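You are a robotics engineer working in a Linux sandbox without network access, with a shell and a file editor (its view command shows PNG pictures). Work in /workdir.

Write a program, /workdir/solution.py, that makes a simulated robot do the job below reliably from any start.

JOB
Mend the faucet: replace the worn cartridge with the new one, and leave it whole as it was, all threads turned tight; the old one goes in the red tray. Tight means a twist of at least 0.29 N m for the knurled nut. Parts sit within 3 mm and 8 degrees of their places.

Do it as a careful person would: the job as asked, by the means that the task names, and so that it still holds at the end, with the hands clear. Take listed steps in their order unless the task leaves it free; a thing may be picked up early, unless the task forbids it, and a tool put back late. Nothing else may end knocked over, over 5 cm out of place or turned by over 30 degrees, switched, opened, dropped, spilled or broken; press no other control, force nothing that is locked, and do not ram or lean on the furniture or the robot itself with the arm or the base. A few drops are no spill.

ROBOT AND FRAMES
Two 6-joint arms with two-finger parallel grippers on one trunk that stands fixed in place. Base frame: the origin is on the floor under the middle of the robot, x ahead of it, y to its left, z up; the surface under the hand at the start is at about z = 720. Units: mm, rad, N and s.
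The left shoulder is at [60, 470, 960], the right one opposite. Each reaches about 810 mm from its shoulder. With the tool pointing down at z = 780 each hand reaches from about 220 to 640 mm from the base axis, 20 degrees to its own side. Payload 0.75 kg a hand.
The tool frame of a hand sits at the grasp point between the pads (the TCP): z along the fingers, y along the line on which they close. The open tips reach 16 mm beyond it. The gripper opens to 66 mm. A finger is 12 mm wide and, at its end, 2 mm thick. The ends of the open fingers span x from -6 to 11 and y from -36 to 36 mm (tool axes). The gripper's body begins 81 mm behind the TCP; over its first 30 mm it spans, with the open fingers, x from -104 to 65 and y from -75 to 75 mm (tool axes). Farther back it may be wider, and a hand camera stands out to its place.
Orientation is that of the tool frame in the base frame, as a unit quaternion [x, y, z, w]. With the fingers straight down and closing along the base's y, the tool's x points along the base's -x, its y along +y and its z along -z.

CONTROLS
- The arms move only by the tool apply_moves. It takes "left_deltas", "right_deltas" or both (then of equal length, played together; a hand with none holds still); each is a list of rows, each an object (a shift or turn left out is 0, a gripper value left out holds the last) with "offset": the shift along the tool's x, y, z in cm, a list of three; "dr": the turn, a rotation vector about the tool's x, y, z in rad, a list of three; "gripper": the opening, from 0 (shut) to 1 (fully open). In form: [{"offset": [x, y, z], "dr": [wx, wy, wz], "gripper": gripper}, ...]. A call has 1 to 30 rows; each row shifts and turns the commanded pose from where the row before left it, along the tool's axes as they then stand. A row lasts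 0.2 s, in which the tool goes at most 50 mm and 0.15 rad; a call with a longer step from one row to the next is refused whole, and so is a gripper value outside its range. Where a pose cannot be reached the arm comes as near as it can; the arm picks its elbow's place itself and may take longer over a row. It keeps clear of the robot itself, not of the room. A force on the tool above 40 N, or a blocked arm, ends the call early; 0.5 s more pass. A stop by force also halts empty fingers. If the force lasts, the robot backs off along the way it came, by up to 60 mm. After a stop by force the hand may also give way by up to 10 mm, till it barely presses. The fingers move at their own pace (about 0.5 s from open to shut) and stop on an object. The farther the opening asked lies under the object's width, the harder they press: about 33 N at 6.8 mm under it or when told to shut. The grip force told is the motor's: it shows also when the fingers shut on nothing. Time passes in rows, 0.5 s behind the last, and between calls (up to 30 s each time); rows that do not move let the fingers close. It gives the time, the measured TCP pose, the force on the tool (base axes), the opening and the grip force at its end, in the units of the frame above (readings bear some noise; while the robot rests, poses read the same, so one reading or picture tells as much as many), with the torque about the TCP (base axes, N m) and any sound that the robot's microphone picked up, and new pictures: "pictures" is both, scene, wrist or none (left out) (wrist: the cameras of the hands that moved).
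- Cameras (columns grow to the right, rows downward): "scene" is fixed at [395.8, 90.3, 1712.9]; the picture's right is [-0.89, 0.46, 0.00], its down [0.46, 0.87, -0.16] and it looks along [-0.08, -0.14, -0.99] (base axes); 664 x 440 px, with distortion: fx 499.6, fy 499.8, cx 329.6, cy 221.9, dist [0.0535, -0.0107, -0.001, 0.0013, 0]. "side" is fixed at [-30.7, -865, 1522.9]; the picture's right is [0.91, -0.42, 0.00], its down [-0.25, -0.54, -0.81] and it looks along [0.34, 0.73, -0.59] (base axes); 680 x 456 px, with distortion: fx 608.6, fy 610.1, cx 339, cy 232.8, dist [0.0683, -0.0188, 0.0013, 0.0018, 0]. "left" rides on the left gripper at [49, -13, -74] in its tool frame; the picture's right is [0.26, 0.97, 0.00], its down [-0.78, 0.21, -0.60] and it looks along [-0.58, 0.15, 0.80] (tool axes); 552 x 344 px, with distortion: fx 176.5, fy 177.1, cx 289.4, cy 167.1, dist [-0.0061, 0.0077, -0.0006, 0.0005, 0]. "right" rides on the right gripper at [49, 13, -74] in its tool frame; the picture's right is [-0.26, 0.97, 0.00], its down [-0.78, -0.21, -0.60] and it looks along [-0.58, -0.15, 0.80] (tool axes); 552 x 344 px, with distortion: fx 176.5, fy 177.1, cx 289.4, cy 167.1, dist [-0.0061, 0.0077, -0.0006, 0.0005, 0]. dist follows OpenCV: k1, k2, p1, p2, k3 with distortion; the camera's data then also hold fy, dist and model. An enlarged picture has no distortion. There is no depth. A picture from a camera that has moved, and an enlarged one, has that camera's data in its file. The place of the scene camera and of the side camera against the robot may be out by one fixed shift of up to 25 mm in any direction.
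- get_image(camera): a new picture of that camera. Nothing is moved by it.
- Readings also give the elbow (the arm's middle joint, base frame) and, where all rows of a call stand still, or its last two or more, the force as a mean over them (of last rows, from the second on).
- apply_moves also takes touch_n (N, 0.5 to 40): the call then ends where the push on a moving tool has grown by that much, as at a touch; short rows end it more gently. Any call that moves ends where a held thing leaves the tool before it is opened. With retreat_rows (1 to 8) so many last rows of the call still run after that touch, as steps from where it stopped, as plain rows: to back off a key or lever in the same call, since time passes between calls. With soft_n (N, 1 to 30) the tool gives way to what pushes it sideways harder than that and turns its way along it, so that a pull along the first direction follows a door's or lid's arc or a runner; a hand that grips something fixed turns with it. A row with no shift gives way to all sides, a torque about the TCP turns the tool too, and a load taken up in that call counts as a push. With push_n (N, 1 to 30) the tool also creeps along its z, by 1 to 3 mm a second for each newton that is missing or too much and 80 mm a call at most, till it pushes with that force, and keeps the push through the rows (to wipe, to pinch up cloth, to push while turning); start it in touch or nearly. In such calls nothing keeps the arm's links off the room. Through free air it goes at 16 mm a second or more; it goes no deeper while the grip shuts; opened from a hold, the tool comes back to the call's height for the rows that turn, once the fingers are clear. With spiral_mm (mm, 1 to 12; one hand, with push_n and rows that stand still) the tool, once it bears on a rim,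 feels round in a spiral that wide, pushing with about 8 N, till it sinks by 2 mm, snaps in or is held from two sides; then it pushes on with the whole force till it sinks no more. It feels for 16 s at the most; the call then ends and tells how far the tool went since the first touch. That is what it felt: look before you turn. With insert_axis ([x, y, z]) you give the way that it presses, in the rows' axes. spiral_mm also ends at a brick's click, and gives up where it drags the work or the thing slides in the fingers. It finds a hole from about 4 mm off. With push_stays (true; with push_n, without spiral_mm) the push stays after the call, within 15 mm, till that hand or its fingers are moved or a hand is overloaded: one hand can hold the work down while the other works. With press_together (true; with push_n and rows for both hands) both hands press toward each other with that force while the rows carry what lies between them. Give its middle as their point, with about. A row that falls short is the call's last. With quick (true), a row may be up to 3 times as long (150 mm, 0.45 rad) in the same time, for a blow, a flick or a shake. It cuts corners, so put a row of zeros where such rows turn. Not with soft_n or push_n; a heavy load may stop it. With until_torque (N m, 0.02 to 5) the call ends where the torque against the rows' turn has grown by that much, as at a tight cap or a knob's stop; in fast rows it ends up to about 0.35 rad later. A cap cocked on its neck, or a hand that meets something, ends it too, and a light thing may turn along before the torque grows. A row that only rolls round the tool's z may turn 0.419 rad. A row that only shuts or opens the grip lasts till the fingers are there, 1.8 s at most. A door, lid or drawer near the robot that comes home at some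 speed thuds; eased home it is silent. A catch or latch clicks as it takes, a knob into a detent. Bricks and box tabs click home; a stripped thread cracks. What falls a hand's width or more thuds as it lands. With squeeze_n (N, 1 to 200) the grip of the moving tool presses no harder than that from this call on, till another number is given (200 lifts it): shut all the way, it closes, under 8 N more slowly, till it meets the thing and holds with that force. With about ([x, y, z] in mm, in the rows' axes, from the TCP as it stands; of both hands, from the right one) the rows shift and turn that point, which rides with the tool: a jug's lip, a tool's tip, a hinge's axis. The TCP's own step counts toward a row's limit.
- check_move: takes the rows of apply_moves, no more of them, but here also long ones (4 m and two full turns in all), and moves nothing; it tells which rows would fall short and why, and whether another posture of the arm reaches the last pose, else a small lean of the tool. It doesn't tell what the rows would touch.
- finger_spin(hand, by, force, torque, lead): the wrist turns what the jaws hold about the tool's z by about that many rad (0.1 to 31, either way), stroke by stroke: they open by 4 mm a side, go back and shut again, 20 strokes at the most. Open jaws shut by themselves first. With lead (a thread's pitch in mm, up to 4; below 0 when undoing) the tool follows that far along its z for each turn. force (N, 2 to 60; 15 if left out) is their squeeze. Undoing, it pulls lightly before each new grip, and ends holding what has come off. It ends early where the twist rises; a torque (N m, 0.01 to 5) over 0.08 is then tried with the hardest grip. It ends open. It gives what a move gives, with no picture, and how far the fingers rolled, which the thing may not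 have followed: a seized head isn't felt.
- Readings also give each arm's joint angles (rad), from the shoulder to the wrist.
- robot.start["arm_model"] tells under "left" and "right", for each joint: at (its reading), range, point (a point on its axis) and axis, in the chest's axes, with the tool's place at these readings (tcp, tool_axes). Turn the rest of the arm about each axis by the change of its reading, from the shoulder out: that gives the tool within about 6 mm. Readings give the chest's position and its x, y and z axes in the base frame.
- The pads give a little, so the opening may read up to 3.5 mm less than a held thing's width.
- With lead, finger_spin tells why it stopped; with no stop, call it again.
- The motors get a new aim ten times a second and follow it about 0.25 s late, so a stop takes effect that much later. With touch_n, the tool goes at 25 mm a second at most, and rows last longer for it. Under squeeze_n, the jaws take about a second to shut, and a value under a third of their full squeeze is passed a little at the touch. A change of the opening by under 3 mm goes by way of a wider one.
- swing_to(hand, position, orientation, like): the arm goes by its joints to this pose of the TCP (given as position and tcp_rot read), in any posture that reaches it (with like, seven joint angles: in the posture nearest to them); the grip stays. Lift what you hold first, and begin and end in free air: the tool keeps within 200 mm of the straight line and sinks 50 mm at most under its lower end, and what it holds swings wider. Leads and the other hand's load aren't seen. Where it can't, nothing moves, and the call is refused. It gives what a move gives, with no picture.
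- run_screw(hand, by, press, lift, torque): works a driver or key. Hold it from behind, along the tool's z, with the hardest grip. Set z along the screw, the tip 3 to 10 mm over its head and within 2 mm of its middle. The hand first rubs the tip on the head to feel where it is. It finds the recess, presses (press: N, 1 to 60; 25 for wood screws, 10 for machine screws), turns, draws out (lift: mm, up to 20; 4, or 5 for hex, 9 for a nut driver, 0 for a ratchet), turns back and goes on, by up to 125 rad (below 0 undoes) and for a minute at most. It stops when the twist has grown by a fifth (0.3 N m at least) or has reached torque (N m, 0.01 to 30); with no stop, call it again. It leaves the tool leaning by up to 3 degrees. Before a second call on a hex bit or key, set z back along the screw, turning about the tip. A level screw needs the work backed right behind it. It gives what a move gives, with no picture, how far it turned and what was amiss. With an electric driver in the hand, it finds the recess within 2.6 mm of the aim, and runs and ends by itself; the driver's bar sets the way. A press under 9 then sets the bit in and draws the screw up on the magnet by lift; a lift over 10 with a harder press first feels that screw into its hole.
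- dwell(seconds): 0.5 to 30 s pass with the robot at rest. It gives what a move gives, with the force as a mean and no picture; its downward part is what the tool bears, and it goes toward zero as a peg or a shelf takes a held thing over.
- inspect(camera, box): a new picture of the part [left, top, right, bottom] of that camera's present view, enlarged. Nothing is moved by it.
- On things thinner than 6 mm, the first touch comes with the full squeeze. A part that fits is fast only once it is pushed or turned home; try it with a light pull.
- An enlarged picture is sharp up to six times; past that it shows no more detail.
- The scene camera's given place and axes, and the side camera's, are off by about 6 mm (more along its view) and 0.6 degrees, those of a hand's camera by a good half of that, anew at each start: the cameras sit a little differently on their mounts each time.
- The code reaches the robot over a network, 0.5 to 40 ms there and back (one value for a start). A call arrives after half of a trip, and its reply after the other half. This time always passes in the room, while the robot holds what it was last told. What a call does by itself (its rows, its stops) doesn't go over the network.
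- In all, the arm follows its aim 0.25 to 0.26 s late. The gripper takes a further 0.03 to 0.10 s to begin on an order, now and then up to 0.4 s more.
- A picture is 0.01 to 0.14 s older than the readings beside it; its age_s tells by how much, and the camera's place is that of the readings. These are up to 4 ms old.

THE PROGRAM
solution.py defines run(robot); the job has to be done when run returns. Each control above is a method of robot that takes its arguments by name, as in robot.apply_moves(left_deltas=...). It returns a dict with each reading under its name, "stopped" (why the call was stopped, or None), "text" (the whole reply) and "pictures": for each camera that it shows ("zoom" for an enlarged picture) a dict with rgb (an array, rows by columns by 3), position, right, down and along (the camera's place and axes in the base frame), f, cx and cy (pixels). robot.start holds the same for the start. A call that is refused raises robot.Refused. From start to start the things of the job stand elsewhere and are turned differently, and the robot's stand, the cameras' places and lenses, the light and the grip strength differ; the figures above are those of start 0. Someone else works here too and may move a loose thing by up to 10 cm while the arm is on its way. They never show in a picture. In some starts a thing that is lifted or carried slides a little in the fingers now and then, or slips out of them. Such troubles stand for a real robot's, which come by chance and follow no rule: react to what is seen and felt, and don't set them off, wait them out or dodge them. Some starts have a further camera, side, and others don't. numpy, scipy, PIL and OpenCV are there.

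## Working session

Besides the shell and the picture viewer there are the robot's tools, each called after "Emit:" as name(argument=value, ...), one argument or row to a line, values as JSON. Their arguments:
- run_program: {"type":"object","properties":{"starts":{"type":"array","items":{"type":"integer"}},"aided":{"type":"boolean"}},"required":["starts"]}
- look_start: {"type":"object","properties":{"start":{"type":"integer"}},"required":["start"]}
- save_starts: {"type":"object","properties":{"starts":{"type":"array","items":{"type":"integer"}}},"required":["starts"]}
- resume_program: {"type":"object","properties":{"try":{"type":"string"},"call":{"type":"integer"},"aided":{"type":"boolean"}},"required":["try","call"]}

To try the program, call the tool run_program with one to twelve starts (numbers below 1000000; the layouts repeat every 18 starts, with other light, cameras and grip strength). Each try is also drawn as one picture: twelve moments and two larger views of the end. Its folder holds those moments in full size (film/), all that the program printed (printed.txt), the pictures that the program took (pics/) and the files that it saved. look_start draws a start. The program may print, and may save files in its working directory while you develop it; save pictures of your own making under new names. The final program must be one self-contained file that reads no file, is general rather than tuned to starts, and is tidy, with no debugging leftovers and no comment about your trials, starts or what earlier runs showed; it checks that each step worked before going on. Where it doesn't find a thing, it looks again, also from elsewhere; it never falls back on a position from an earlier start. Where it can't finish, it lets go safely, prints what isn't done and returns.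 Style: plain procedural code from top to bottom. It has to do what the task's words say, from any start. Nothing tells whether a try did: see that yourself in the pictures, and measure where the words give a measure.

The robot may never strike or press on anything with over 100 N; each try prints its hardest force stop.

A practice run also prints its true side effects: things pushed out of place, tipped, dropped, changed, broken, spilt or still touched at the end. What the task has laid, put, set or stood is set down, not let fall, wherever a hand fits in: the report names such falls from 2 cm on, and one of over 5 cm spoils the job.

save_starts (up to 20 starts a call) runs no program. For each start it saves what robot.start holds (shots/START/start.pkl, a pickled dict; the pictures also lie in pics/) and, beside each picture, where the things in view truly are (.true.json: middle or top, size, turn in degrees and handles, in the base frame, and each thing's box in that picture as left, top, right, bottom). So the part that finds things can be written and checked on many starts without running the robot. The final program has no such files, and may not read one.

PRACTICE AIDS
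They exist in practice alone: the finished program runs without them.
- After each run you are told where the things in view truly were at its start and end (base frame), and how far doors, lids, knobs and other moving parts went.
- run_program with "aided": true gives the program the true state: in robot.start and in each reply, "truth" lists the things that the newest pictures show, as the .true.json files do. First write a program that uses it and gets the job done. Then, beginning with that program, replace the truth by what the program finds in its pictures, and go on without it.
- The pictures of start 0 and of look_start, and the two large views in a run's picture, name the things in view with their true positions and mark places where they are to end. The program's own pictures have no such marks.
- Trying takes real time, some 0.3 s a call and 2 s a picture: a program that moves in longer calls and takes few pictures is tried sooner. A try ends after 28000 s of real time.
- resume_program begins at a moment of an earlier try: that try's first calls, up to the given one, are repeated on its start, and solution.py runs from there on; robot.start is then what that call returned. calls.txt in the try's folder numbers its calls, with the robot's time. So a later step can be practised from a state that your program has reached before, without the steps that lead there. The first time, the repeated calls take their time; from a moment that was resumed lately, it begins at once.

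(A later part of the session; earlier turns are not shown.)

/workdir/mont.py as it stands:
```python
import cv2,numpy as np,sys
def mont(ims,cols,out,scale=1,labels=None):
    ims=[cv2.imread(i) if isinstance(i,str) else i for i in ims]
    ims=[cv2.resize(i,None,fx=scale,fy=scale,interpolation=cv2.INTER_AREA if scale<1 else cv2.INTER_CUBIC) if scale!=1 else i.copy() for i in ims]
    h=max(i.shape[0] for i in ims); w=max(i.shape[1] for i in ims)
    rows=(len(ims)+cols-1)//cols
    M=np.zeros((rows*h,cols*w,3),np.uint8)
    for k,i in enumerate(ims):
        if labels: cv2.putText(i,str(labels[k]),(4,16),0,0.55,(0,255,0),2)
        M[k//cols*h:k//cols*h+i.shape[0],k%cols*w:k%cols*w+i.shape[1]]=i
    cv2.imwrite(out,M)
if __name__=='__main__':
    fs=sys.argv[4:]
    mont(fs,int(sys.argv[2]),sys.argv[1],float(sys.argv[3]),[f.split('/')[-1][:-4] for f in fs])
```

View /workdir/v/a.png

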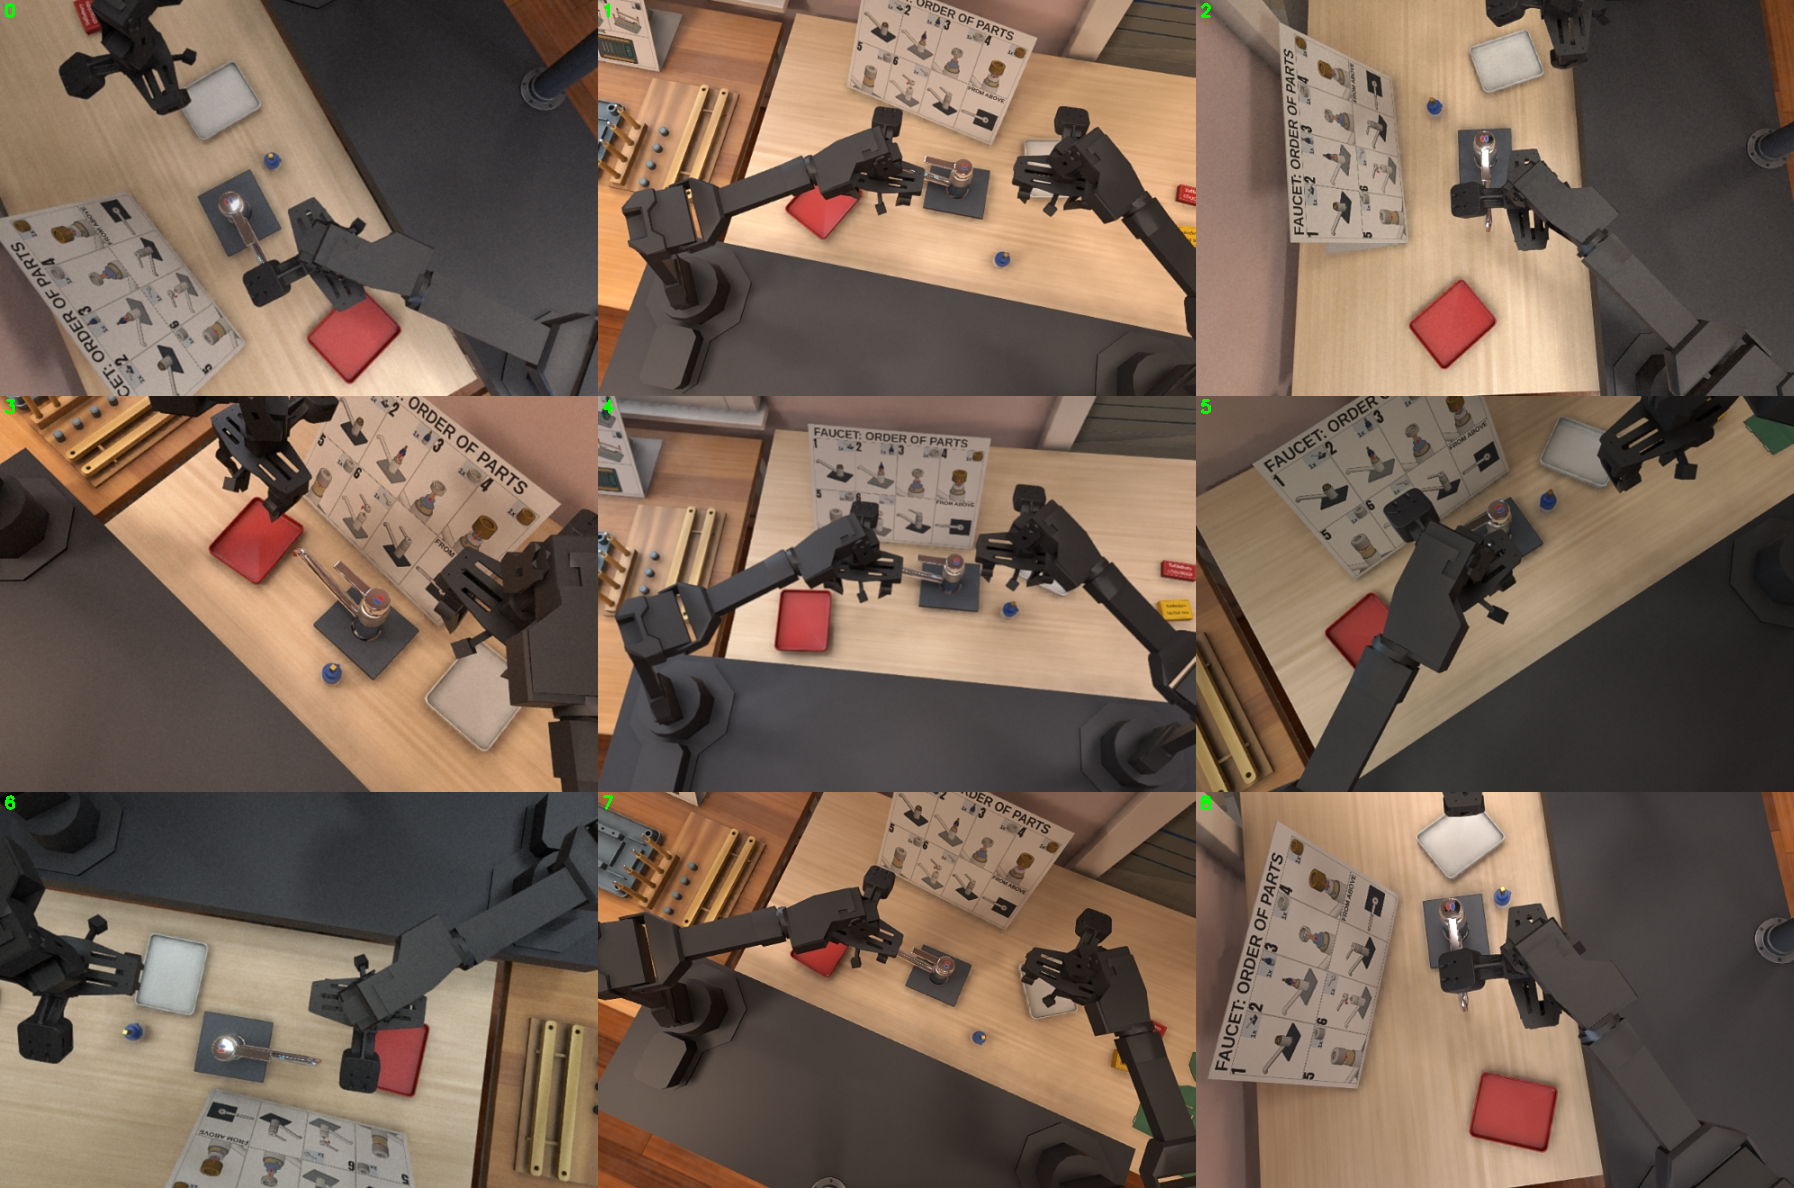

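View /workdir/v/b.png

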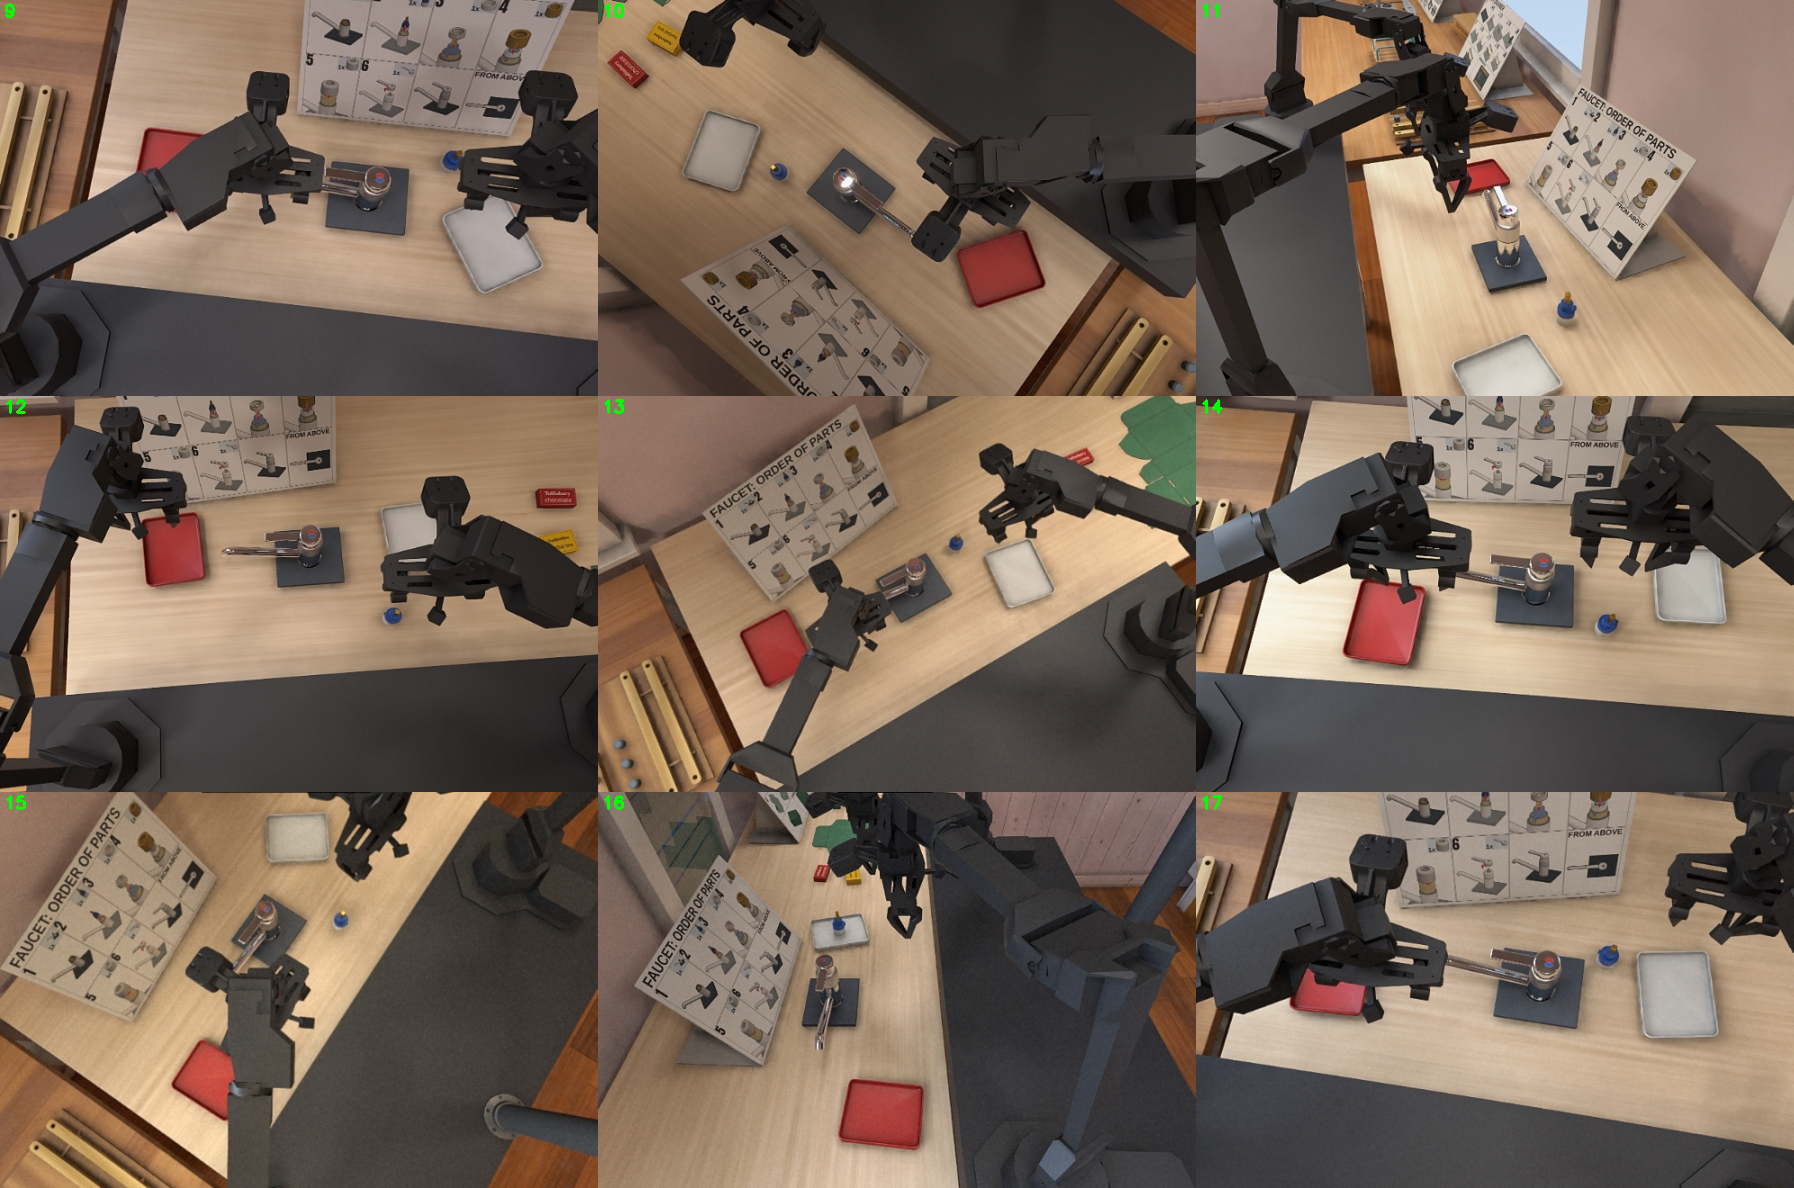

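```bash
cd /workdir; cat > solution.py <<'E'
import numpy as np
def run(robot):
    print(robot.start.get('truth'))
    print([a for a in dir(robot) if not a.startswith('_')])
    for box in ([10,30,230,335],[20,220,125,330],[35,150,135,250],[50,90,150,190],[70,30,170,140],[85,250,180,335],[100,200,195,285],[110,150,205,235],[130,90,225,190],[240,100,350,260],[320,100,360,130]):
        r=robot.inspect(camera='scene',box=box)
        print(r['text'], {k:(v if k!='rgb' else v.shape) for k,v in r['pictures']['zoom'].items()})
    p=robot.start['pictures']['side']
    for P,h in (([395,-120,800],70),([287,-191,758],30)):
        d=np.array(P)-p['position']; u=p['cx']+p['f']*d@p['right']/(d@p['along']); v=p['cy']+p['f']*d@p['down']/(d@p['along'])
        r=robot.inspect(camera='side',box=[int(u-h),int(v-h),int(u+h),int(v+h)])
E
```

```text
(no output)
```

Emit:
run_program(
  starts=[8],
  aided=true,
)

```text
start 8: the program ran to its end; ended at 1 s after 13 calls; force stops 0; side effects: none; picture: runs/002_start8/film.png
truly, at the start (base frame, mm): new cartridge middle [287.0, -191.0, 758.0], turned -69.0 degrees; faucet handle middle [395.0, -102.0, 862.0], turned -90.0 degrees; dome cover middle [395.0, -136.0, 826.0], turned -90.0 degrees; scrap top [326.0, 256.0, 724.0], turned -110.0 degrees; spare faucet middle [395.0, -80.0, 770.0], turned -90.0 degrees; white tray middle [360.0, -346.0, 728.0], turned -59.0 degrees; red tray middle [326.0, 256.0, 728.0], turned -110.0 degrees
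truly, at the end (base frame, mm): new cartridge middle [287.0, -191.0, 758.0], turned -69.0 degrees; faucet handle middle [395.0, -102.0, 862.0], turned -90.0 degrees; dome cover middle [395.0, -136.0, 826.0], turned -90.0 degrees; scrap top [326.0, 256.0, 724.0], turned -110.0 degrees; spare faucet middle [395.0, -80.0, 770.0], turned -90.0 degrees; white tray middle [360.0, -346.0, 728.0], turned -59.0 degrees; red tray middle [326.0, 256.0, 728.0], turned -110.0 degrees
, 'cx': 1406.4, 'cy': 316.2, 'age_s': 0.101, 'rgb': (441, 664, 3)}
4.44 times; it has an f, cx and cy of its own {'position': array([ 358.2,  169.5, 1699.9]), 'right': array([-0.9905,  0.1372,  0.    ]), 'down': array([ 0.1351,  0.9757, -0.1723]), 'along': array([-0.0236, -0.1706, -0.9851]), 'f': 2293.0, 'cx': 1339.6, 'cy': 579.5, 'age_s': 0.085, 'rgb': (441, 664, 3)}
4.05 times; it has an f, cx and cy of its own {'position': array([ 358.2,  169.5, 1699.9]), 'right': array([-0.9905,  0.1372,  0.    ]), 'down': array([ 0.1351,  0.9757, -0.1723]), 'along': array([-0.0236, -0.1706, -0.9851]), 'f': 2092.5, 'cx': 1171.1, 'cy': 767.3, 'age_s': 0.068, 'rgb': (441, 664, 3)}
5.21 times; it has an f, cx and cy of its own {'position': array([ 358.2,  169.5, 1699.9]), 'right': array([-0.9905,  0.1372,  0.    ]), 'down': array([ 0.1351,  0.9757, -0.1723]), 'along': array([-0.0236, -0.1706, -0.9851]), 'f': 2691.7, 'cx': 1350.6, 'cy': -145.4, 'age_s': 0.062, 'rgb': (441, 664, 3)}
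5.20 times; it has an f, cx and cy of its own {'position': array([ 358.2,  169.5, 1699.9]), 'right': array([-0.9905,  0.1372,  0.    ]), 'down': array([ 0.1351,  0.9757, -0.1723]), 'along': array([-0.0236, -0.1706, -0.9851]), 'f': 2686.6, 'cx': 1272.8, 'cy': 113.4, 'age_s': 0.112, 'rgb': (441, 664, 3)}
5.20 times; it has an f, cx and cy of its own {'position': array([ 358.2,  169.5, 1699.9]), 'right': array([-0.9905,  0.1372,  0.    ]), 'down': array([ 0.1351,  0.9757, -0.1723]), 'along': array([-0.0236, -0.1706, -0.9851]), 'f': 2689.2, 'cx': 1222.3, 'cy': 372.2, 'age_s': 0.096, 'rgb': (441, 664, 3)}
4.43 times; it has an f, cx and cy of its own {'position': array([ 358.2,  169.5, 1699.9]), 'right': array([-0.9905,  0.1372,  0.    ]), 'down': array([ 0.1351,  0.9757, -0.1723]), 'along': array([-0.0236, -0.1706, -0.9851]), 'f': 2287.4, 'cx': 1001.2, 'cy': 580.2, 'age_s': 0.079, 'rgb': (441, 664, 3)}
2.76 times; it has an f, cx and cy of its own {'position': array([ 358.2,  169.5, 1699.9]), 'right': array([-0.9905,  0.1372,  0.    ]), 'down': array([ 0.1351,  0.9757, -0.1723]), 'along': array([-0.0236, -0.1706, -0.9851]), 'f': 1427.5, 'cx': 427.4, 'cy': 335.3, 'age_s': 0.073, 'rgb': (441, 664, 3)}
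14.78 times; it has an f, cx and cy of its own {'position': array([ 358.2,  169.5, 1699.9]), 'right': array([-0.9905,  0.1372,  0.    ]), 'down': array([ 0.1351,  0.9757, -0.1723]), 'along': array([-0.0236, -0.1706, -0.9851]), 'f': 7635.0, 'cx': 179.0, 'cy': 1794.0, 'age_s': 0.113, 'rgb': (441, 664, 3)}
```

```bash
cd /workdir; ls -R runs/002_start8; head -c 2500 runs/002_start8/printed.txt; cat runs/002_start8/calls.txt; python3 -c "
from mont import *
import glob
fs=sorted(glob.glob('runs/002_start8/pics/*zoom*.png'));print(fs)
ims=[cv2.rotate(cv2.imread(f),cv2.ROTATE_90_CLOCKWISE) for f in fs[1:9]]
mont(ims,4,'v/a.png')
mont(fs[9:],2,'v/b.png')
"
```

```text
runs/002_start8:
calls.txt
film
film.png
pics
printed.txt
solution.py

runs/002_start8/film:
00_0s.png
01_0s.png
02_0s.png
03_0s.png
04_0s.png
05_0s.png
06_1s.png
07_1s.png
08_1s.png
09_1s.png
10_1s.png
11_1s.png

runs/002_start8/pics:
000_left.json
000_left.png
000_right.json
000_right.png
000_scene.json
000_scene.png
000_side.json
000_side.png
001_zoom.json
001_zoom.png
002_zoom.json
002_zoom.png
003_zoom.json
003_zoom.png
004_zoom.json
004_zoom.png
005_zoom.json
005_zoom.png
006_zoom.json
006_zoom.png
007_zoom.json
007_zoom.png
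008_zoom.json
008_zoom.png
009_zoom.json
009_zoom.png
010_zoom.json
010_zoom.png
011_zoom.json
011_zoom.png
012_zoom.json
012_zoom.png
013_zoom.json
013_zoom.png
[{'name': 'new cartridge', 'centre': [287.0, -191.0, 758.0], 'size': [35.0, 38.0, 76.0], 'yaw': -69.0, 'tilt': 0, 'foot_top_z': [720.0, 796.0]}, {'name': 'faucet handle', 'centre': [395.0, -102.0, 862.0], 'size': [111.0, 44.0, 35.0], 'yaw': -90.0, 'tilt': 3, 'foot_top_z': [842.0, 882.0]}, {'name': 'dome cover', 'centre': [395.0, -136.0, 826.0], 'size': [49.0, 49.0, 39.0], 'yaw': -90.0, 'tilt': 0, 'foot_top_z': [806.0, 845.0]}, {'name': 'scrap', 'top': [326.0, 256.0, 724.0], 'size': [124.0, 154.0], 'yaw': -110.0}, {'name': 'spare faucet', 'centre': [395.0, -80.0, 770.0], 'size': [261.0, 130.0, 100.0], 'yaw': -90.0, 'tilt': 0, 'foot_top_z': [720.0, 820.0]}, {'name': 'white tray', 'centre': [360.0, -346.0, 728.0], 'size': [130.0, 160.0, 16.0], 'yaw': -59.0, 'tilt': 0, 'foot_top_z': [720.0, 736.0]}, {'name': 'red tray', 'centre': [326.0, 256.0, 728.0], 'size': [130.0, 160.0, 16.0], 'yaw': -110.0, 'tilt': 0, 'foot_top_z': [720.0, 736.0]}]
['Refused', 'start']
1.46 times; it has an f, cx and cy of its own {'position': array([ 358.2,  169.5, 1699.9]), 'right': array([-0.9905,  0.1372,  0.    ]), 'down': array([ 0.1351,  0.9757, -0.1723]), 'along': array([-0.0236, -0.1706, -0.9851]), 'f': 752.0, 'cx': 483.9, 'cy': 276.4, 'age_s': 0.068, 'rgb': (441, 664, 3)}
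4.04 times; it has an f, cx and cy of its own {'position': array([ 358.2,  169.5, 1699.9]), 'right': array([-0.9905,  0.1372,  0.    ]), 'down': array([ 0.1351,  0.9757, -0.1723]), 'along': array([-0.0236, -0.1706, -0.9851]), 'f': 2087.8, 'cx': 1343.5, 'cy': 7.3, 'age_s': 0.118, 'rgb': (441, 664, 3)}
4.44 times; it has an f, cx and cy of its own {'position': array([ 358.2,  169.5, 1699.9]), 'right': array([-0.9905,  0.1372,  0.    ]), 'down': array([ 0.1351,  0.9757, -0.1723]), 'along': array([-0.0236, -0.1706, -0.9851]), 'f': 2294.8, 'cx': 1406.4, 'cy': 316.2, 'age_s': 0.101, 'rgb': (441, 664, 3)}
4.44 times; it has an f, cx and cy of its own {'position': array([ 358.2,  169.5, 1699.9]), 'right': array([-0.9905,  0.1372,  0.    ]), 'down': array([ 0.1351,  0.9757, -0.1723]), 'along': array([-0.0236, -0.1706, -0.9851]), 'f': 2293.0, 'cx': 1339.6, 'cy': 579.5, 'age_s': 0.085, 'rgb': (441, 664, 3)}
4.05 times; it has an f, cx and cy of its own {'position': array([ 358.2,  169.5, 1699.9]), 'right': array([-0.9905,  0.1372,  0.    ]), 'down': array([ 0.1351,  0.9757, -0.1723]), 'along': array([-0.0236, -0.1706, -0.9851]), 'f': 2092.5, 'cx': 1171.1, 'cy': 767.3, 'age_s': 0.068, 'rgb': (441, 664, 3)}
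5.21 times; it 1 0.1 s inspect
2 0.1 s inspect
3 0.1 s inspect
4 0.2 s inspect
5 0.2 s inspect
6 0.3 s inspect
7 0.4 s inspect
8 0.4 s inspect
9 0.5 s inspect
10 0.5 s inspect
11 0.6 s inspect
12 0.6 s inspect
13 0.7 s inspect
['runs/002_start8/pics/001_zoom.png', 'runs/002_start8/pics/002_zoom.png', 'runs/002_start8/pics/003_zoom.png', 'runs/002_start8/pics/004_zoom.png', 'runs/002_start8/pics/005_zoom.png', 'runs/002_start8/pics/006_zoom.png', 'runs/002_start8/pics/007_zoom.png', 'runs/002_start8/pics/008_zoom.png', 'runs/002_start8/pics/009_zoom.png', 'runs/002_start8/pics/010_zoom.png', 'runs/002_start8/pics/011_zoom.png', 'runs/002_start8/pics/012_zoom.png', 'runs/002_start8/pics/013_zoom.png']
```

View /workdir/v/a.png

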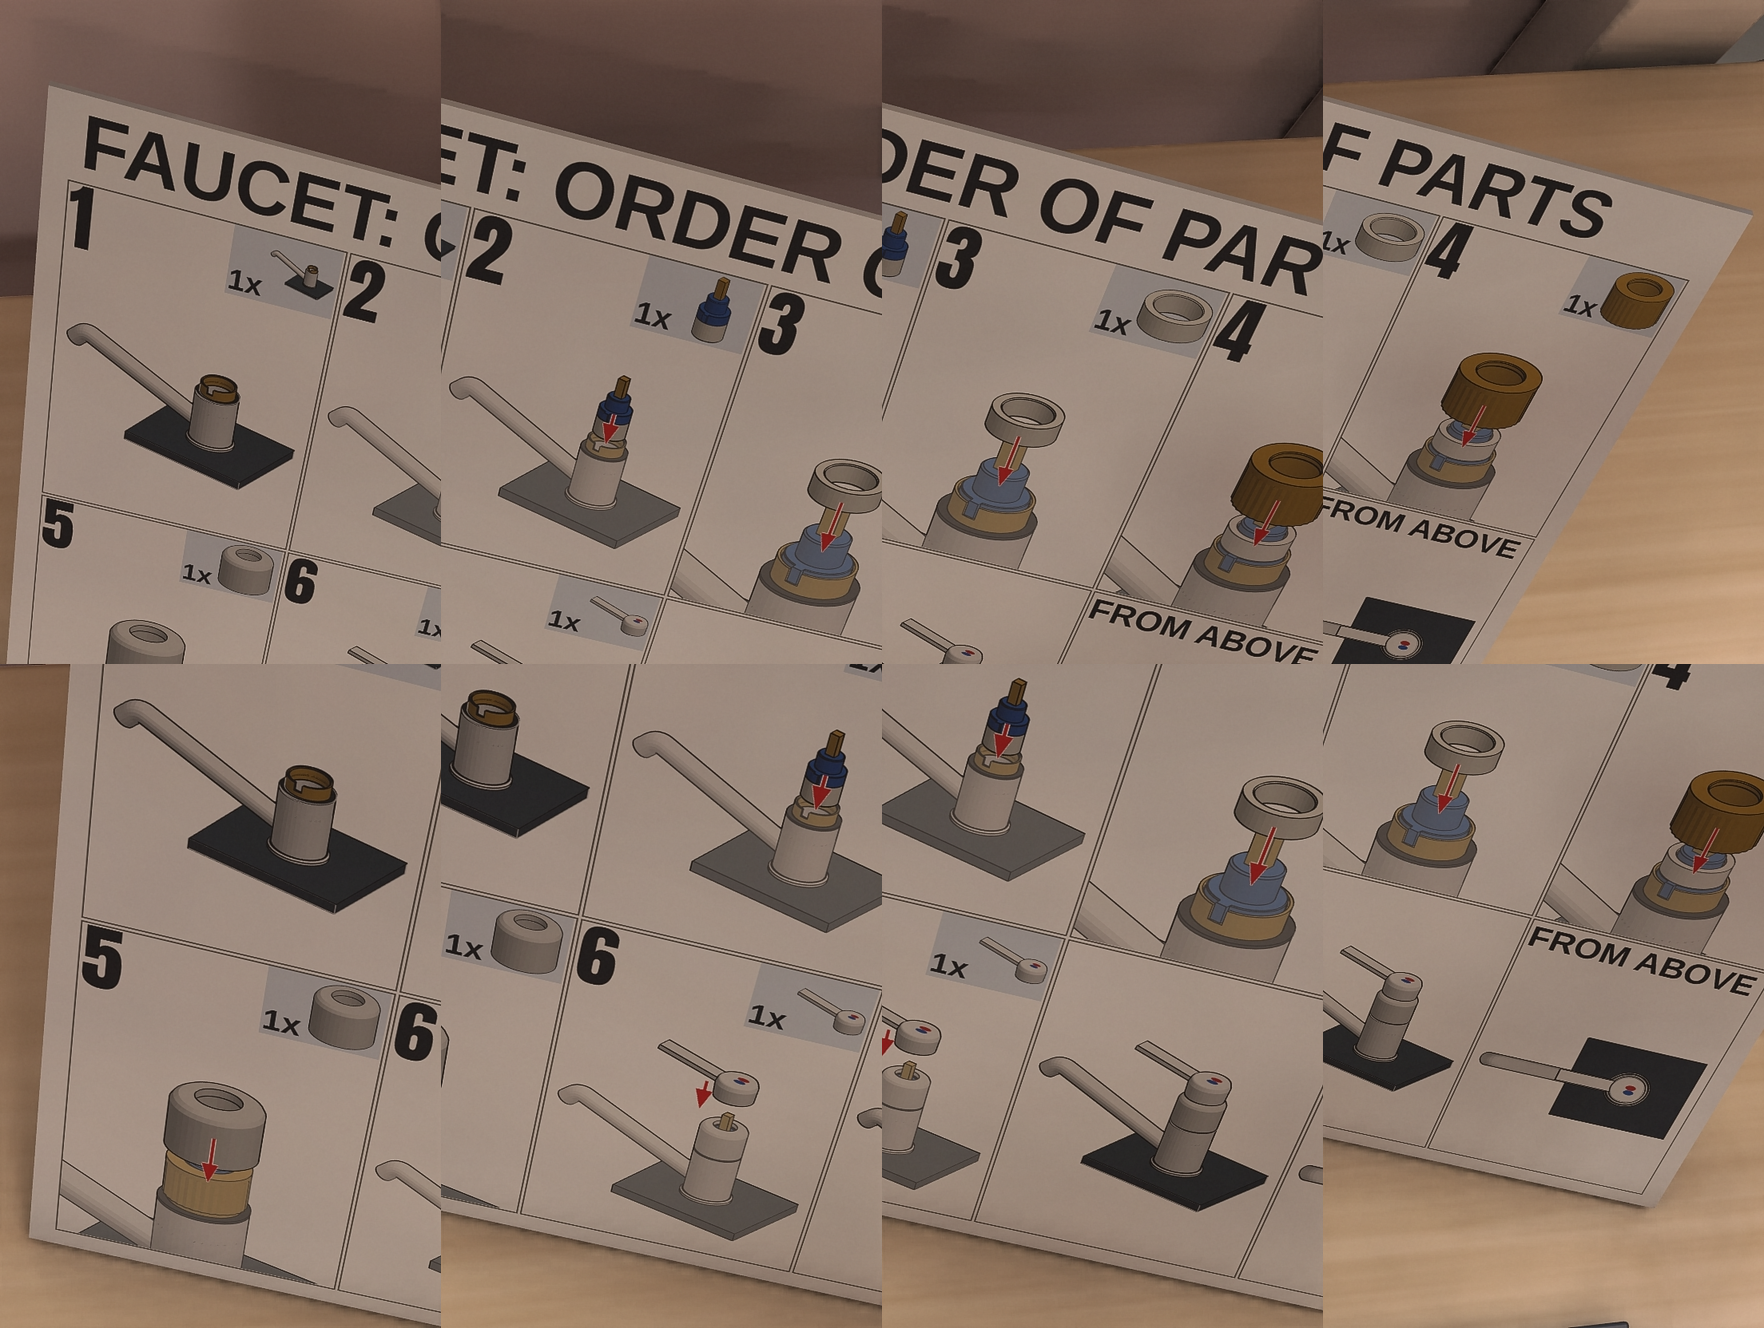

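View /workdir/v/b.png

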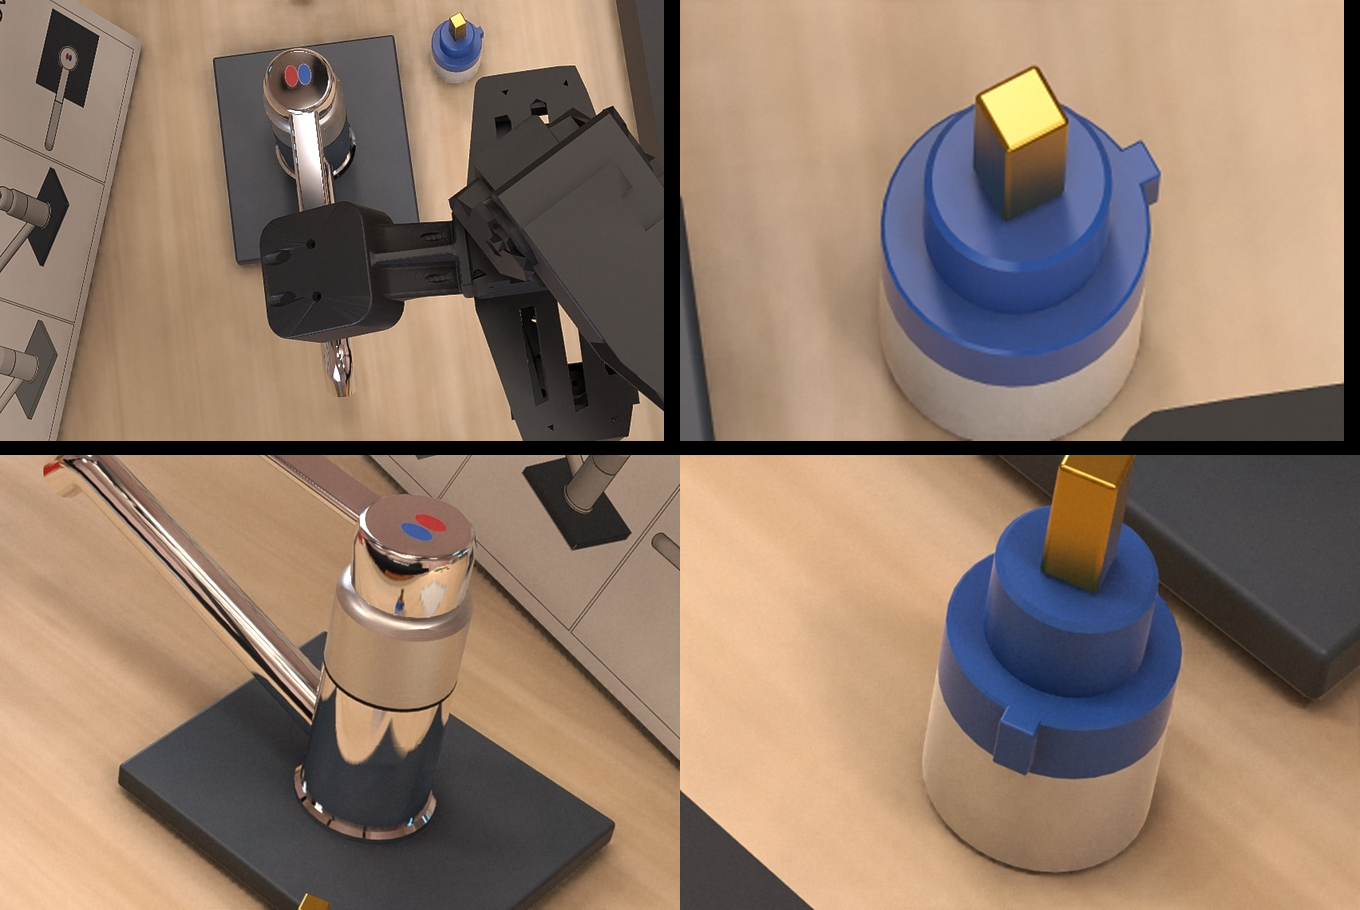

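```bash
cd /workdir
cat > solution.py <<'E'
import numpy as np, os, time
from scipy.spatial.transform import Rotation as Rot
def run(robot):
    print(os.getcwd(), os.listdir('.'), os.cpu_count())
    s=robot.start
    cmd={h:[np.array(s[h+'_position'],float),Rot.from_quat(s[h+'_tcp_rot']).as_matrix()] for h in('left','right')}
    def go(h,p,R,g=None,step=40,**kw):
        p0,R0=cmd[h]; rv=Rot.from_matrix(R0.T@R).as_rotvec()
        n=int(max(1,np.ceil(np.linalg.norm(p-p0)/step),np.ceil(np.linalg.norm(rv)/.14)))
        rows=[]
        for i in range(n):
            Ri=R0@Rot.from_rotvec(rv*i/n).as_matrix()
            row={'offset':(Ri.T@(p-p0)/n/10).tolist(),'dr':(rv/n).tolist()}
            if g is not None: row['gripper']=g
            rows.append(row)
        t=time.time()
        r=robot.apply_moves(**{h+'_deltas':rows},**kw)
        cmd[h]=[np.array(p,float),R]
        Rm=Rot.from_quat(r[h+'_tcp_rot']).as_matrix()
        print('%.1f'%(time.time()-t),r['t'],np.round(p,1),'err',np.round(r[h+'_position']-p,1),np.round(np.degrees(Rot.from_matrix(Rm@R.T).as_rotvec()),2),r[h+'_contact_force'],r[h+'_wrist_torque'],r['stopped'],r[h+'_joint angles'])
        return r
    def D(yaw): return Rot.from_euler('z',yaw,degrees=True).as_matrix()@np.diag([-1.,1,-1])
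    A=np.array
    r=go('left',A([300.,330,1012]),D(0)); print(r['text']); print(r.keys())
    r=go('right',A([445.,-86,980]),D(0),pictures='wrist'); print(r['text'])
    for k in range(3): r=go('right',A([445.,-86,980]),D(0))
    r=robot.dwell(seconds=3); print(r['text'])
    r=go('right',A([445.,-86,930]),D(0),pictures='wrist')
    for k in range(1,7): r=go('right',A([445.+k,-86,930]),D(0))
    for k in range(5,-7,-1): r=go('right',A([445.+k,-86,930]),D(0))
    for k in range(1,9): r=go('right',A([439.,-86,930+k]),D(0))
    r=go('right',A([445.,-86,930]),D(45),pictures='wrist')
    r=go('right',A([445.,-86,930]),D(90),pictures='both')
    r=robot.inspect(camera='side',box=[330,150,470,330])
    r=go('right',A([445.,-86,930]),D(90),g=0,pictures='wrist')
    r=go('right',A([445.,-86,930]),D(0),g=1)
    r=go('right',A([445.,-86,930]),D(-90),pictures='wrist')
    print(robot.check_move(right_deltas=[{'offset':[30,0,0]}]))
E
```

```text
(no output)
```

Emit:
run_program(
  starts=[0],
  aided=true,
)

```text
start 0: the program ran to its end; ended at 39 s after 40 calls; force stops 0; side effects: none; picture: runs/003_start0/film.png
truly, at the start (base frame, mm): new cartridge middle [328.0, -149.0, 758.0], turned -115.0 degrees; faucet handle middle [445.0, -52.0, 862.0], turned -90.0 degrees; dome cover middle [445.0, -86.0, 826.0], turned -90.0 degrees; scrap top [351.0, 254.0, 724.0], turned -74.0 degrees; white tray middle [371.0, -336.0, 728.0], turned -87.0 degrees; spare faucet middle [445.0, -30.0, 770.0], turned -90.0 degrees; red tray middle [351.0, 254.0, 728.0], turned -74.0 degrees; faucet leaflet middle [693.0, -21.0, 853.0], turned -79.0 degrees
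truly, at the end (base frame, mm): new cartridge middle [328.0, -149.0, 758.0], turned -115.0 degrees; faucet handle middle [445.0, -52.0, 862.0], turned -90.0 degrees; dome cover middle [445.0, -86.0, 826.0], turned -90.0 degrees; scrap top [351.0, 254.0, 724.0], turned -74.0 degrees; spare faucet middle [445.0, -30.0, 770.0], turned -90.0 degrees; faucet leaflet middle [693.0, -21.0, 853.0], turned -79.0 degrees; red tray middle [351.0, 254.0, 728.0], turned -74.0 degrees; white tray middle [371.0, -336.0, 728.0], turned -87.0 degrees; side rail middle [440.0, 561.0, 742.0], turned 0.0 degrees; side rail middle [440.0, 615.0, 742.0], turned 0.0 degrees; post cap middle [305.0, 682.0, 737.0], turned -90.0 degrees; post cap middle [353.0, 682.0, 737.0], turned -90.0 degrees
0.88, -0.005, 1.532, -0.777]
1.9 33.2 [445. -86. 930.] err [ 0.2  0.6 -1.3] [-0.41 -0.08 -0.16] [-8.6, -7.8, -1.3] [-0.15, 0.21, 0.0] None [0.787, 0.738, 0.0, 0.878, -0.005, 1.532, -0.782]
3.2 36.1 [445. -86. 930.] err [ 0.6  0.8 -2.6] [-0.34 -0.11  0.57] [13.9, 12.8, 4.9] [-0.22, 0.3, 0.01] None [0.785, 0.737, 0.0, 0.883, -0.003, 1.524, 0.777]
2.8 39.0 [445. -86. 930.] err [ 0.8  0.4 -2.7] [-0.49 -0.16  0.32] [4.3, 3.1, 2.4] [-0.01, 0.14, 0.01] None [0.785, 0.737, 0.0, 0.883, -0.007, 1.524, 2.351]
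{'stopped': None, 'text': 'right hand would fall short: row 1 (row 1: the arm is stretched; short by 250.0 mm and 0.0 rad; no clear posture reaches the last pose from here)', 'right hand would fall short': 'row 1 (row 1: the arm is stretched; short by 250.0 mm and 0.0 rad; no clear posture reaches the last pose from here)', 'truth': [{'name': 'new cartridge', 'centre': [328.0, -149.0, 758.0], 'size': [35.0, 38.0, 76.0], 'yaw': -115.0, 'tilt': 0, 'foot_top_z': [720.0, 796.0]}, {'name': 'faucet handle', 'centre': [445.0, -52.0, 862.0], 'size': [111.0, 44.0, 35.0], 'yaw': -90.0, 'tilt': 3, 'foot_top_z': [842.0, 882.0]}, {'name': 'dome cover', 'centre': [445.0, -86.0, 826.0], 'size': [49.0, 49.0, 39.0], 'yaw': -90.0, 'tilt': 0, 'foot_top_z': [806.0, 845.0]}, {'name': 'scrap', 'top': [351.0, 254.0, 724.0], 'size': [124.0, 154.0], 'yaw': -74.0}, {'name': 'spare faucet', 'centre': [445.0, -30.0, 770.0], 'size': [261.0, 130.0, 100.0], 'yaw': -90.0, 'tilt': 0, 'foot_top_z': [720.0, 820.0]}, {'name': 'faucet leaflet', 'centre': [693.0, -21.0, 853.0], 'size': [420.0, 193.0, 265.0], 'yaw': -79.0, 'tilt': 0, 'foot_top_z': [720.0, 985.0]}, {'name': 'red tray', 'centre': [351.0, 254.0, 728.0], 'size': [130.0, 160.0, 16.0], 'yaw': -74.0, 'tilt': 0, 'foot_top_z': [720.0, 736.0]}, {'name': 'white tray', 'centre': [371.0, -336.0, 728.0], 'size': [130.0, 160.0, 16.0], 'yaw': -87.0, 'tilt': 0, 'foot_top_z': [720.0, 736.0]}, {'name': 'side rail', 'centre': [440.0, 561.0, 742.0], 'size': [314.0, 22.0, 12.0], 'yaw': 0.0, 'tilt': 0, 'foot_top_z': [736.0, 748.0]}, {'name': 'side rail', 'centre': [440.0, 615.0, 742.0], 'size': [314.0, 22.0, 12.0], 'yaw': 0.0, 'tilt': 0, 'foot_top_z': [736.0, 748.0]}, {'name': 'post cap', 'centre': [305.0, 682.0, 737.0], 'size': [20.0, 20.0, 19.0], 'yaw': -90.0, 'tilt':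 0, 'foot_top_z': [728.0, 747.0]}, {'name': 'post cap', 'centre': [353.0, 682.0, 737.0], 'size': [20.0, 20.0, 19.0], 'yaw': -90.0, 'tilt': 0, 'foot_top_z': [728.0, 747.0]}], 'pictures': {}}
```

Emit:
save_starts(
  starts=[18,19,20,21,30,34,100,101,102,103,1000,1001,5002,5003,77777,77778,500000,500001,900004,900005],
)

```text
shots/18: start.pkl, pics/000_scene.true.json, pics/000_right.true.json, pics/000_left.true.json, pics/000_side.true.json
shots/19: start.pkl, pics/000_scene.true.json, pics/000_right.true.json, pics/000_left.true.json, pics/000_side.true.json
shots/20: start.pkl, pics/000_scene.true.json, pics/000_right.true.json, pics/000_left.true.json, pics/000_side.true.json
shots/21: start.pkl, pics/000_scene.true.json, pics/000_right.true.json, pics/000_left.true.json, pics/000_side.true.json
shots/30: start.pkl, pics/000_scene.true.json, pics/000_right.true.json, pics/000_left.true.json, pics/000_side.true.json
shots/34: start.pkl, pics/000_scene.true.json, pics/000_right.true.json, pics/000_left.true.json, pics/000_side.true.json
shots/100: start.pkl, pics/000_scene.true.json, pics/000_right.true.json, pics/000_left.true.json, pics/000_side.true.json
shots/101: start.pkl, pics/000_scene.true.json, pics/000_right.true.json, pics/000_left.true.json, pics/000_side.true.json
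shots/102: start.pkl, pics/000_scene.true.json, pics/000_right.true.json, pics/000_left.true.json, pics/000_side.true.json
shots/103: start.pkl, pics/000_scene.true.json, pics/000_right.true.json, pics/000_left.true.json, pics/000_side.true.json
shots/1000: start.pkl, pics/000_scene.true.json, pics/000_right.true.json, pics/000_left.true.json, pics/000_side.true.json
shots/1001: start.pkl, pics/000_scene.true.json, pics/000_right.true.json, pics/000_left.true.json, pics/000_side.true.json
shots/5002: start.pkl, pics/000_scene.true.json, pics/000_right.true.json, pics/000_left.true.json, pics/000_side.true.json
shots/5003: start.pkl, pics/000_scene.true.json, pics/000_right.true.json, pics/000_left.true.json, pics/000_side.true.json
shots/77777: start.pkl, pics/000_scene.true.json, pics/000_right.true.json, pics/000_left.true.json, pics/000_side.true.json
shots/77778: start.pkl, pics/000_scene.true.json, pics/000_right.true.json, pics/000_left.true.json, pics/000_side.true.json
shots/500000: start.pkl, pics/000_scene.true.json, pics/000_right.true.json, pics/000_left.true.json, pics/000_side.true.json
shots/500001: start.pkl, pics/000_scene.true.json, pics/000_right.true.json, pics/000_left.true.json, pics/000_side.true.json
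shots/900004: start.pkl, pics/000_scene.true.json, pics/000_right.true.json, pics/000_left.true.json, pics/000_side.true.json
shots/900005: start.pkl, pics/000_scene.true.json, pics/000_right.true.json, pics/000_left.true.json, pics/000_side.true.json
```

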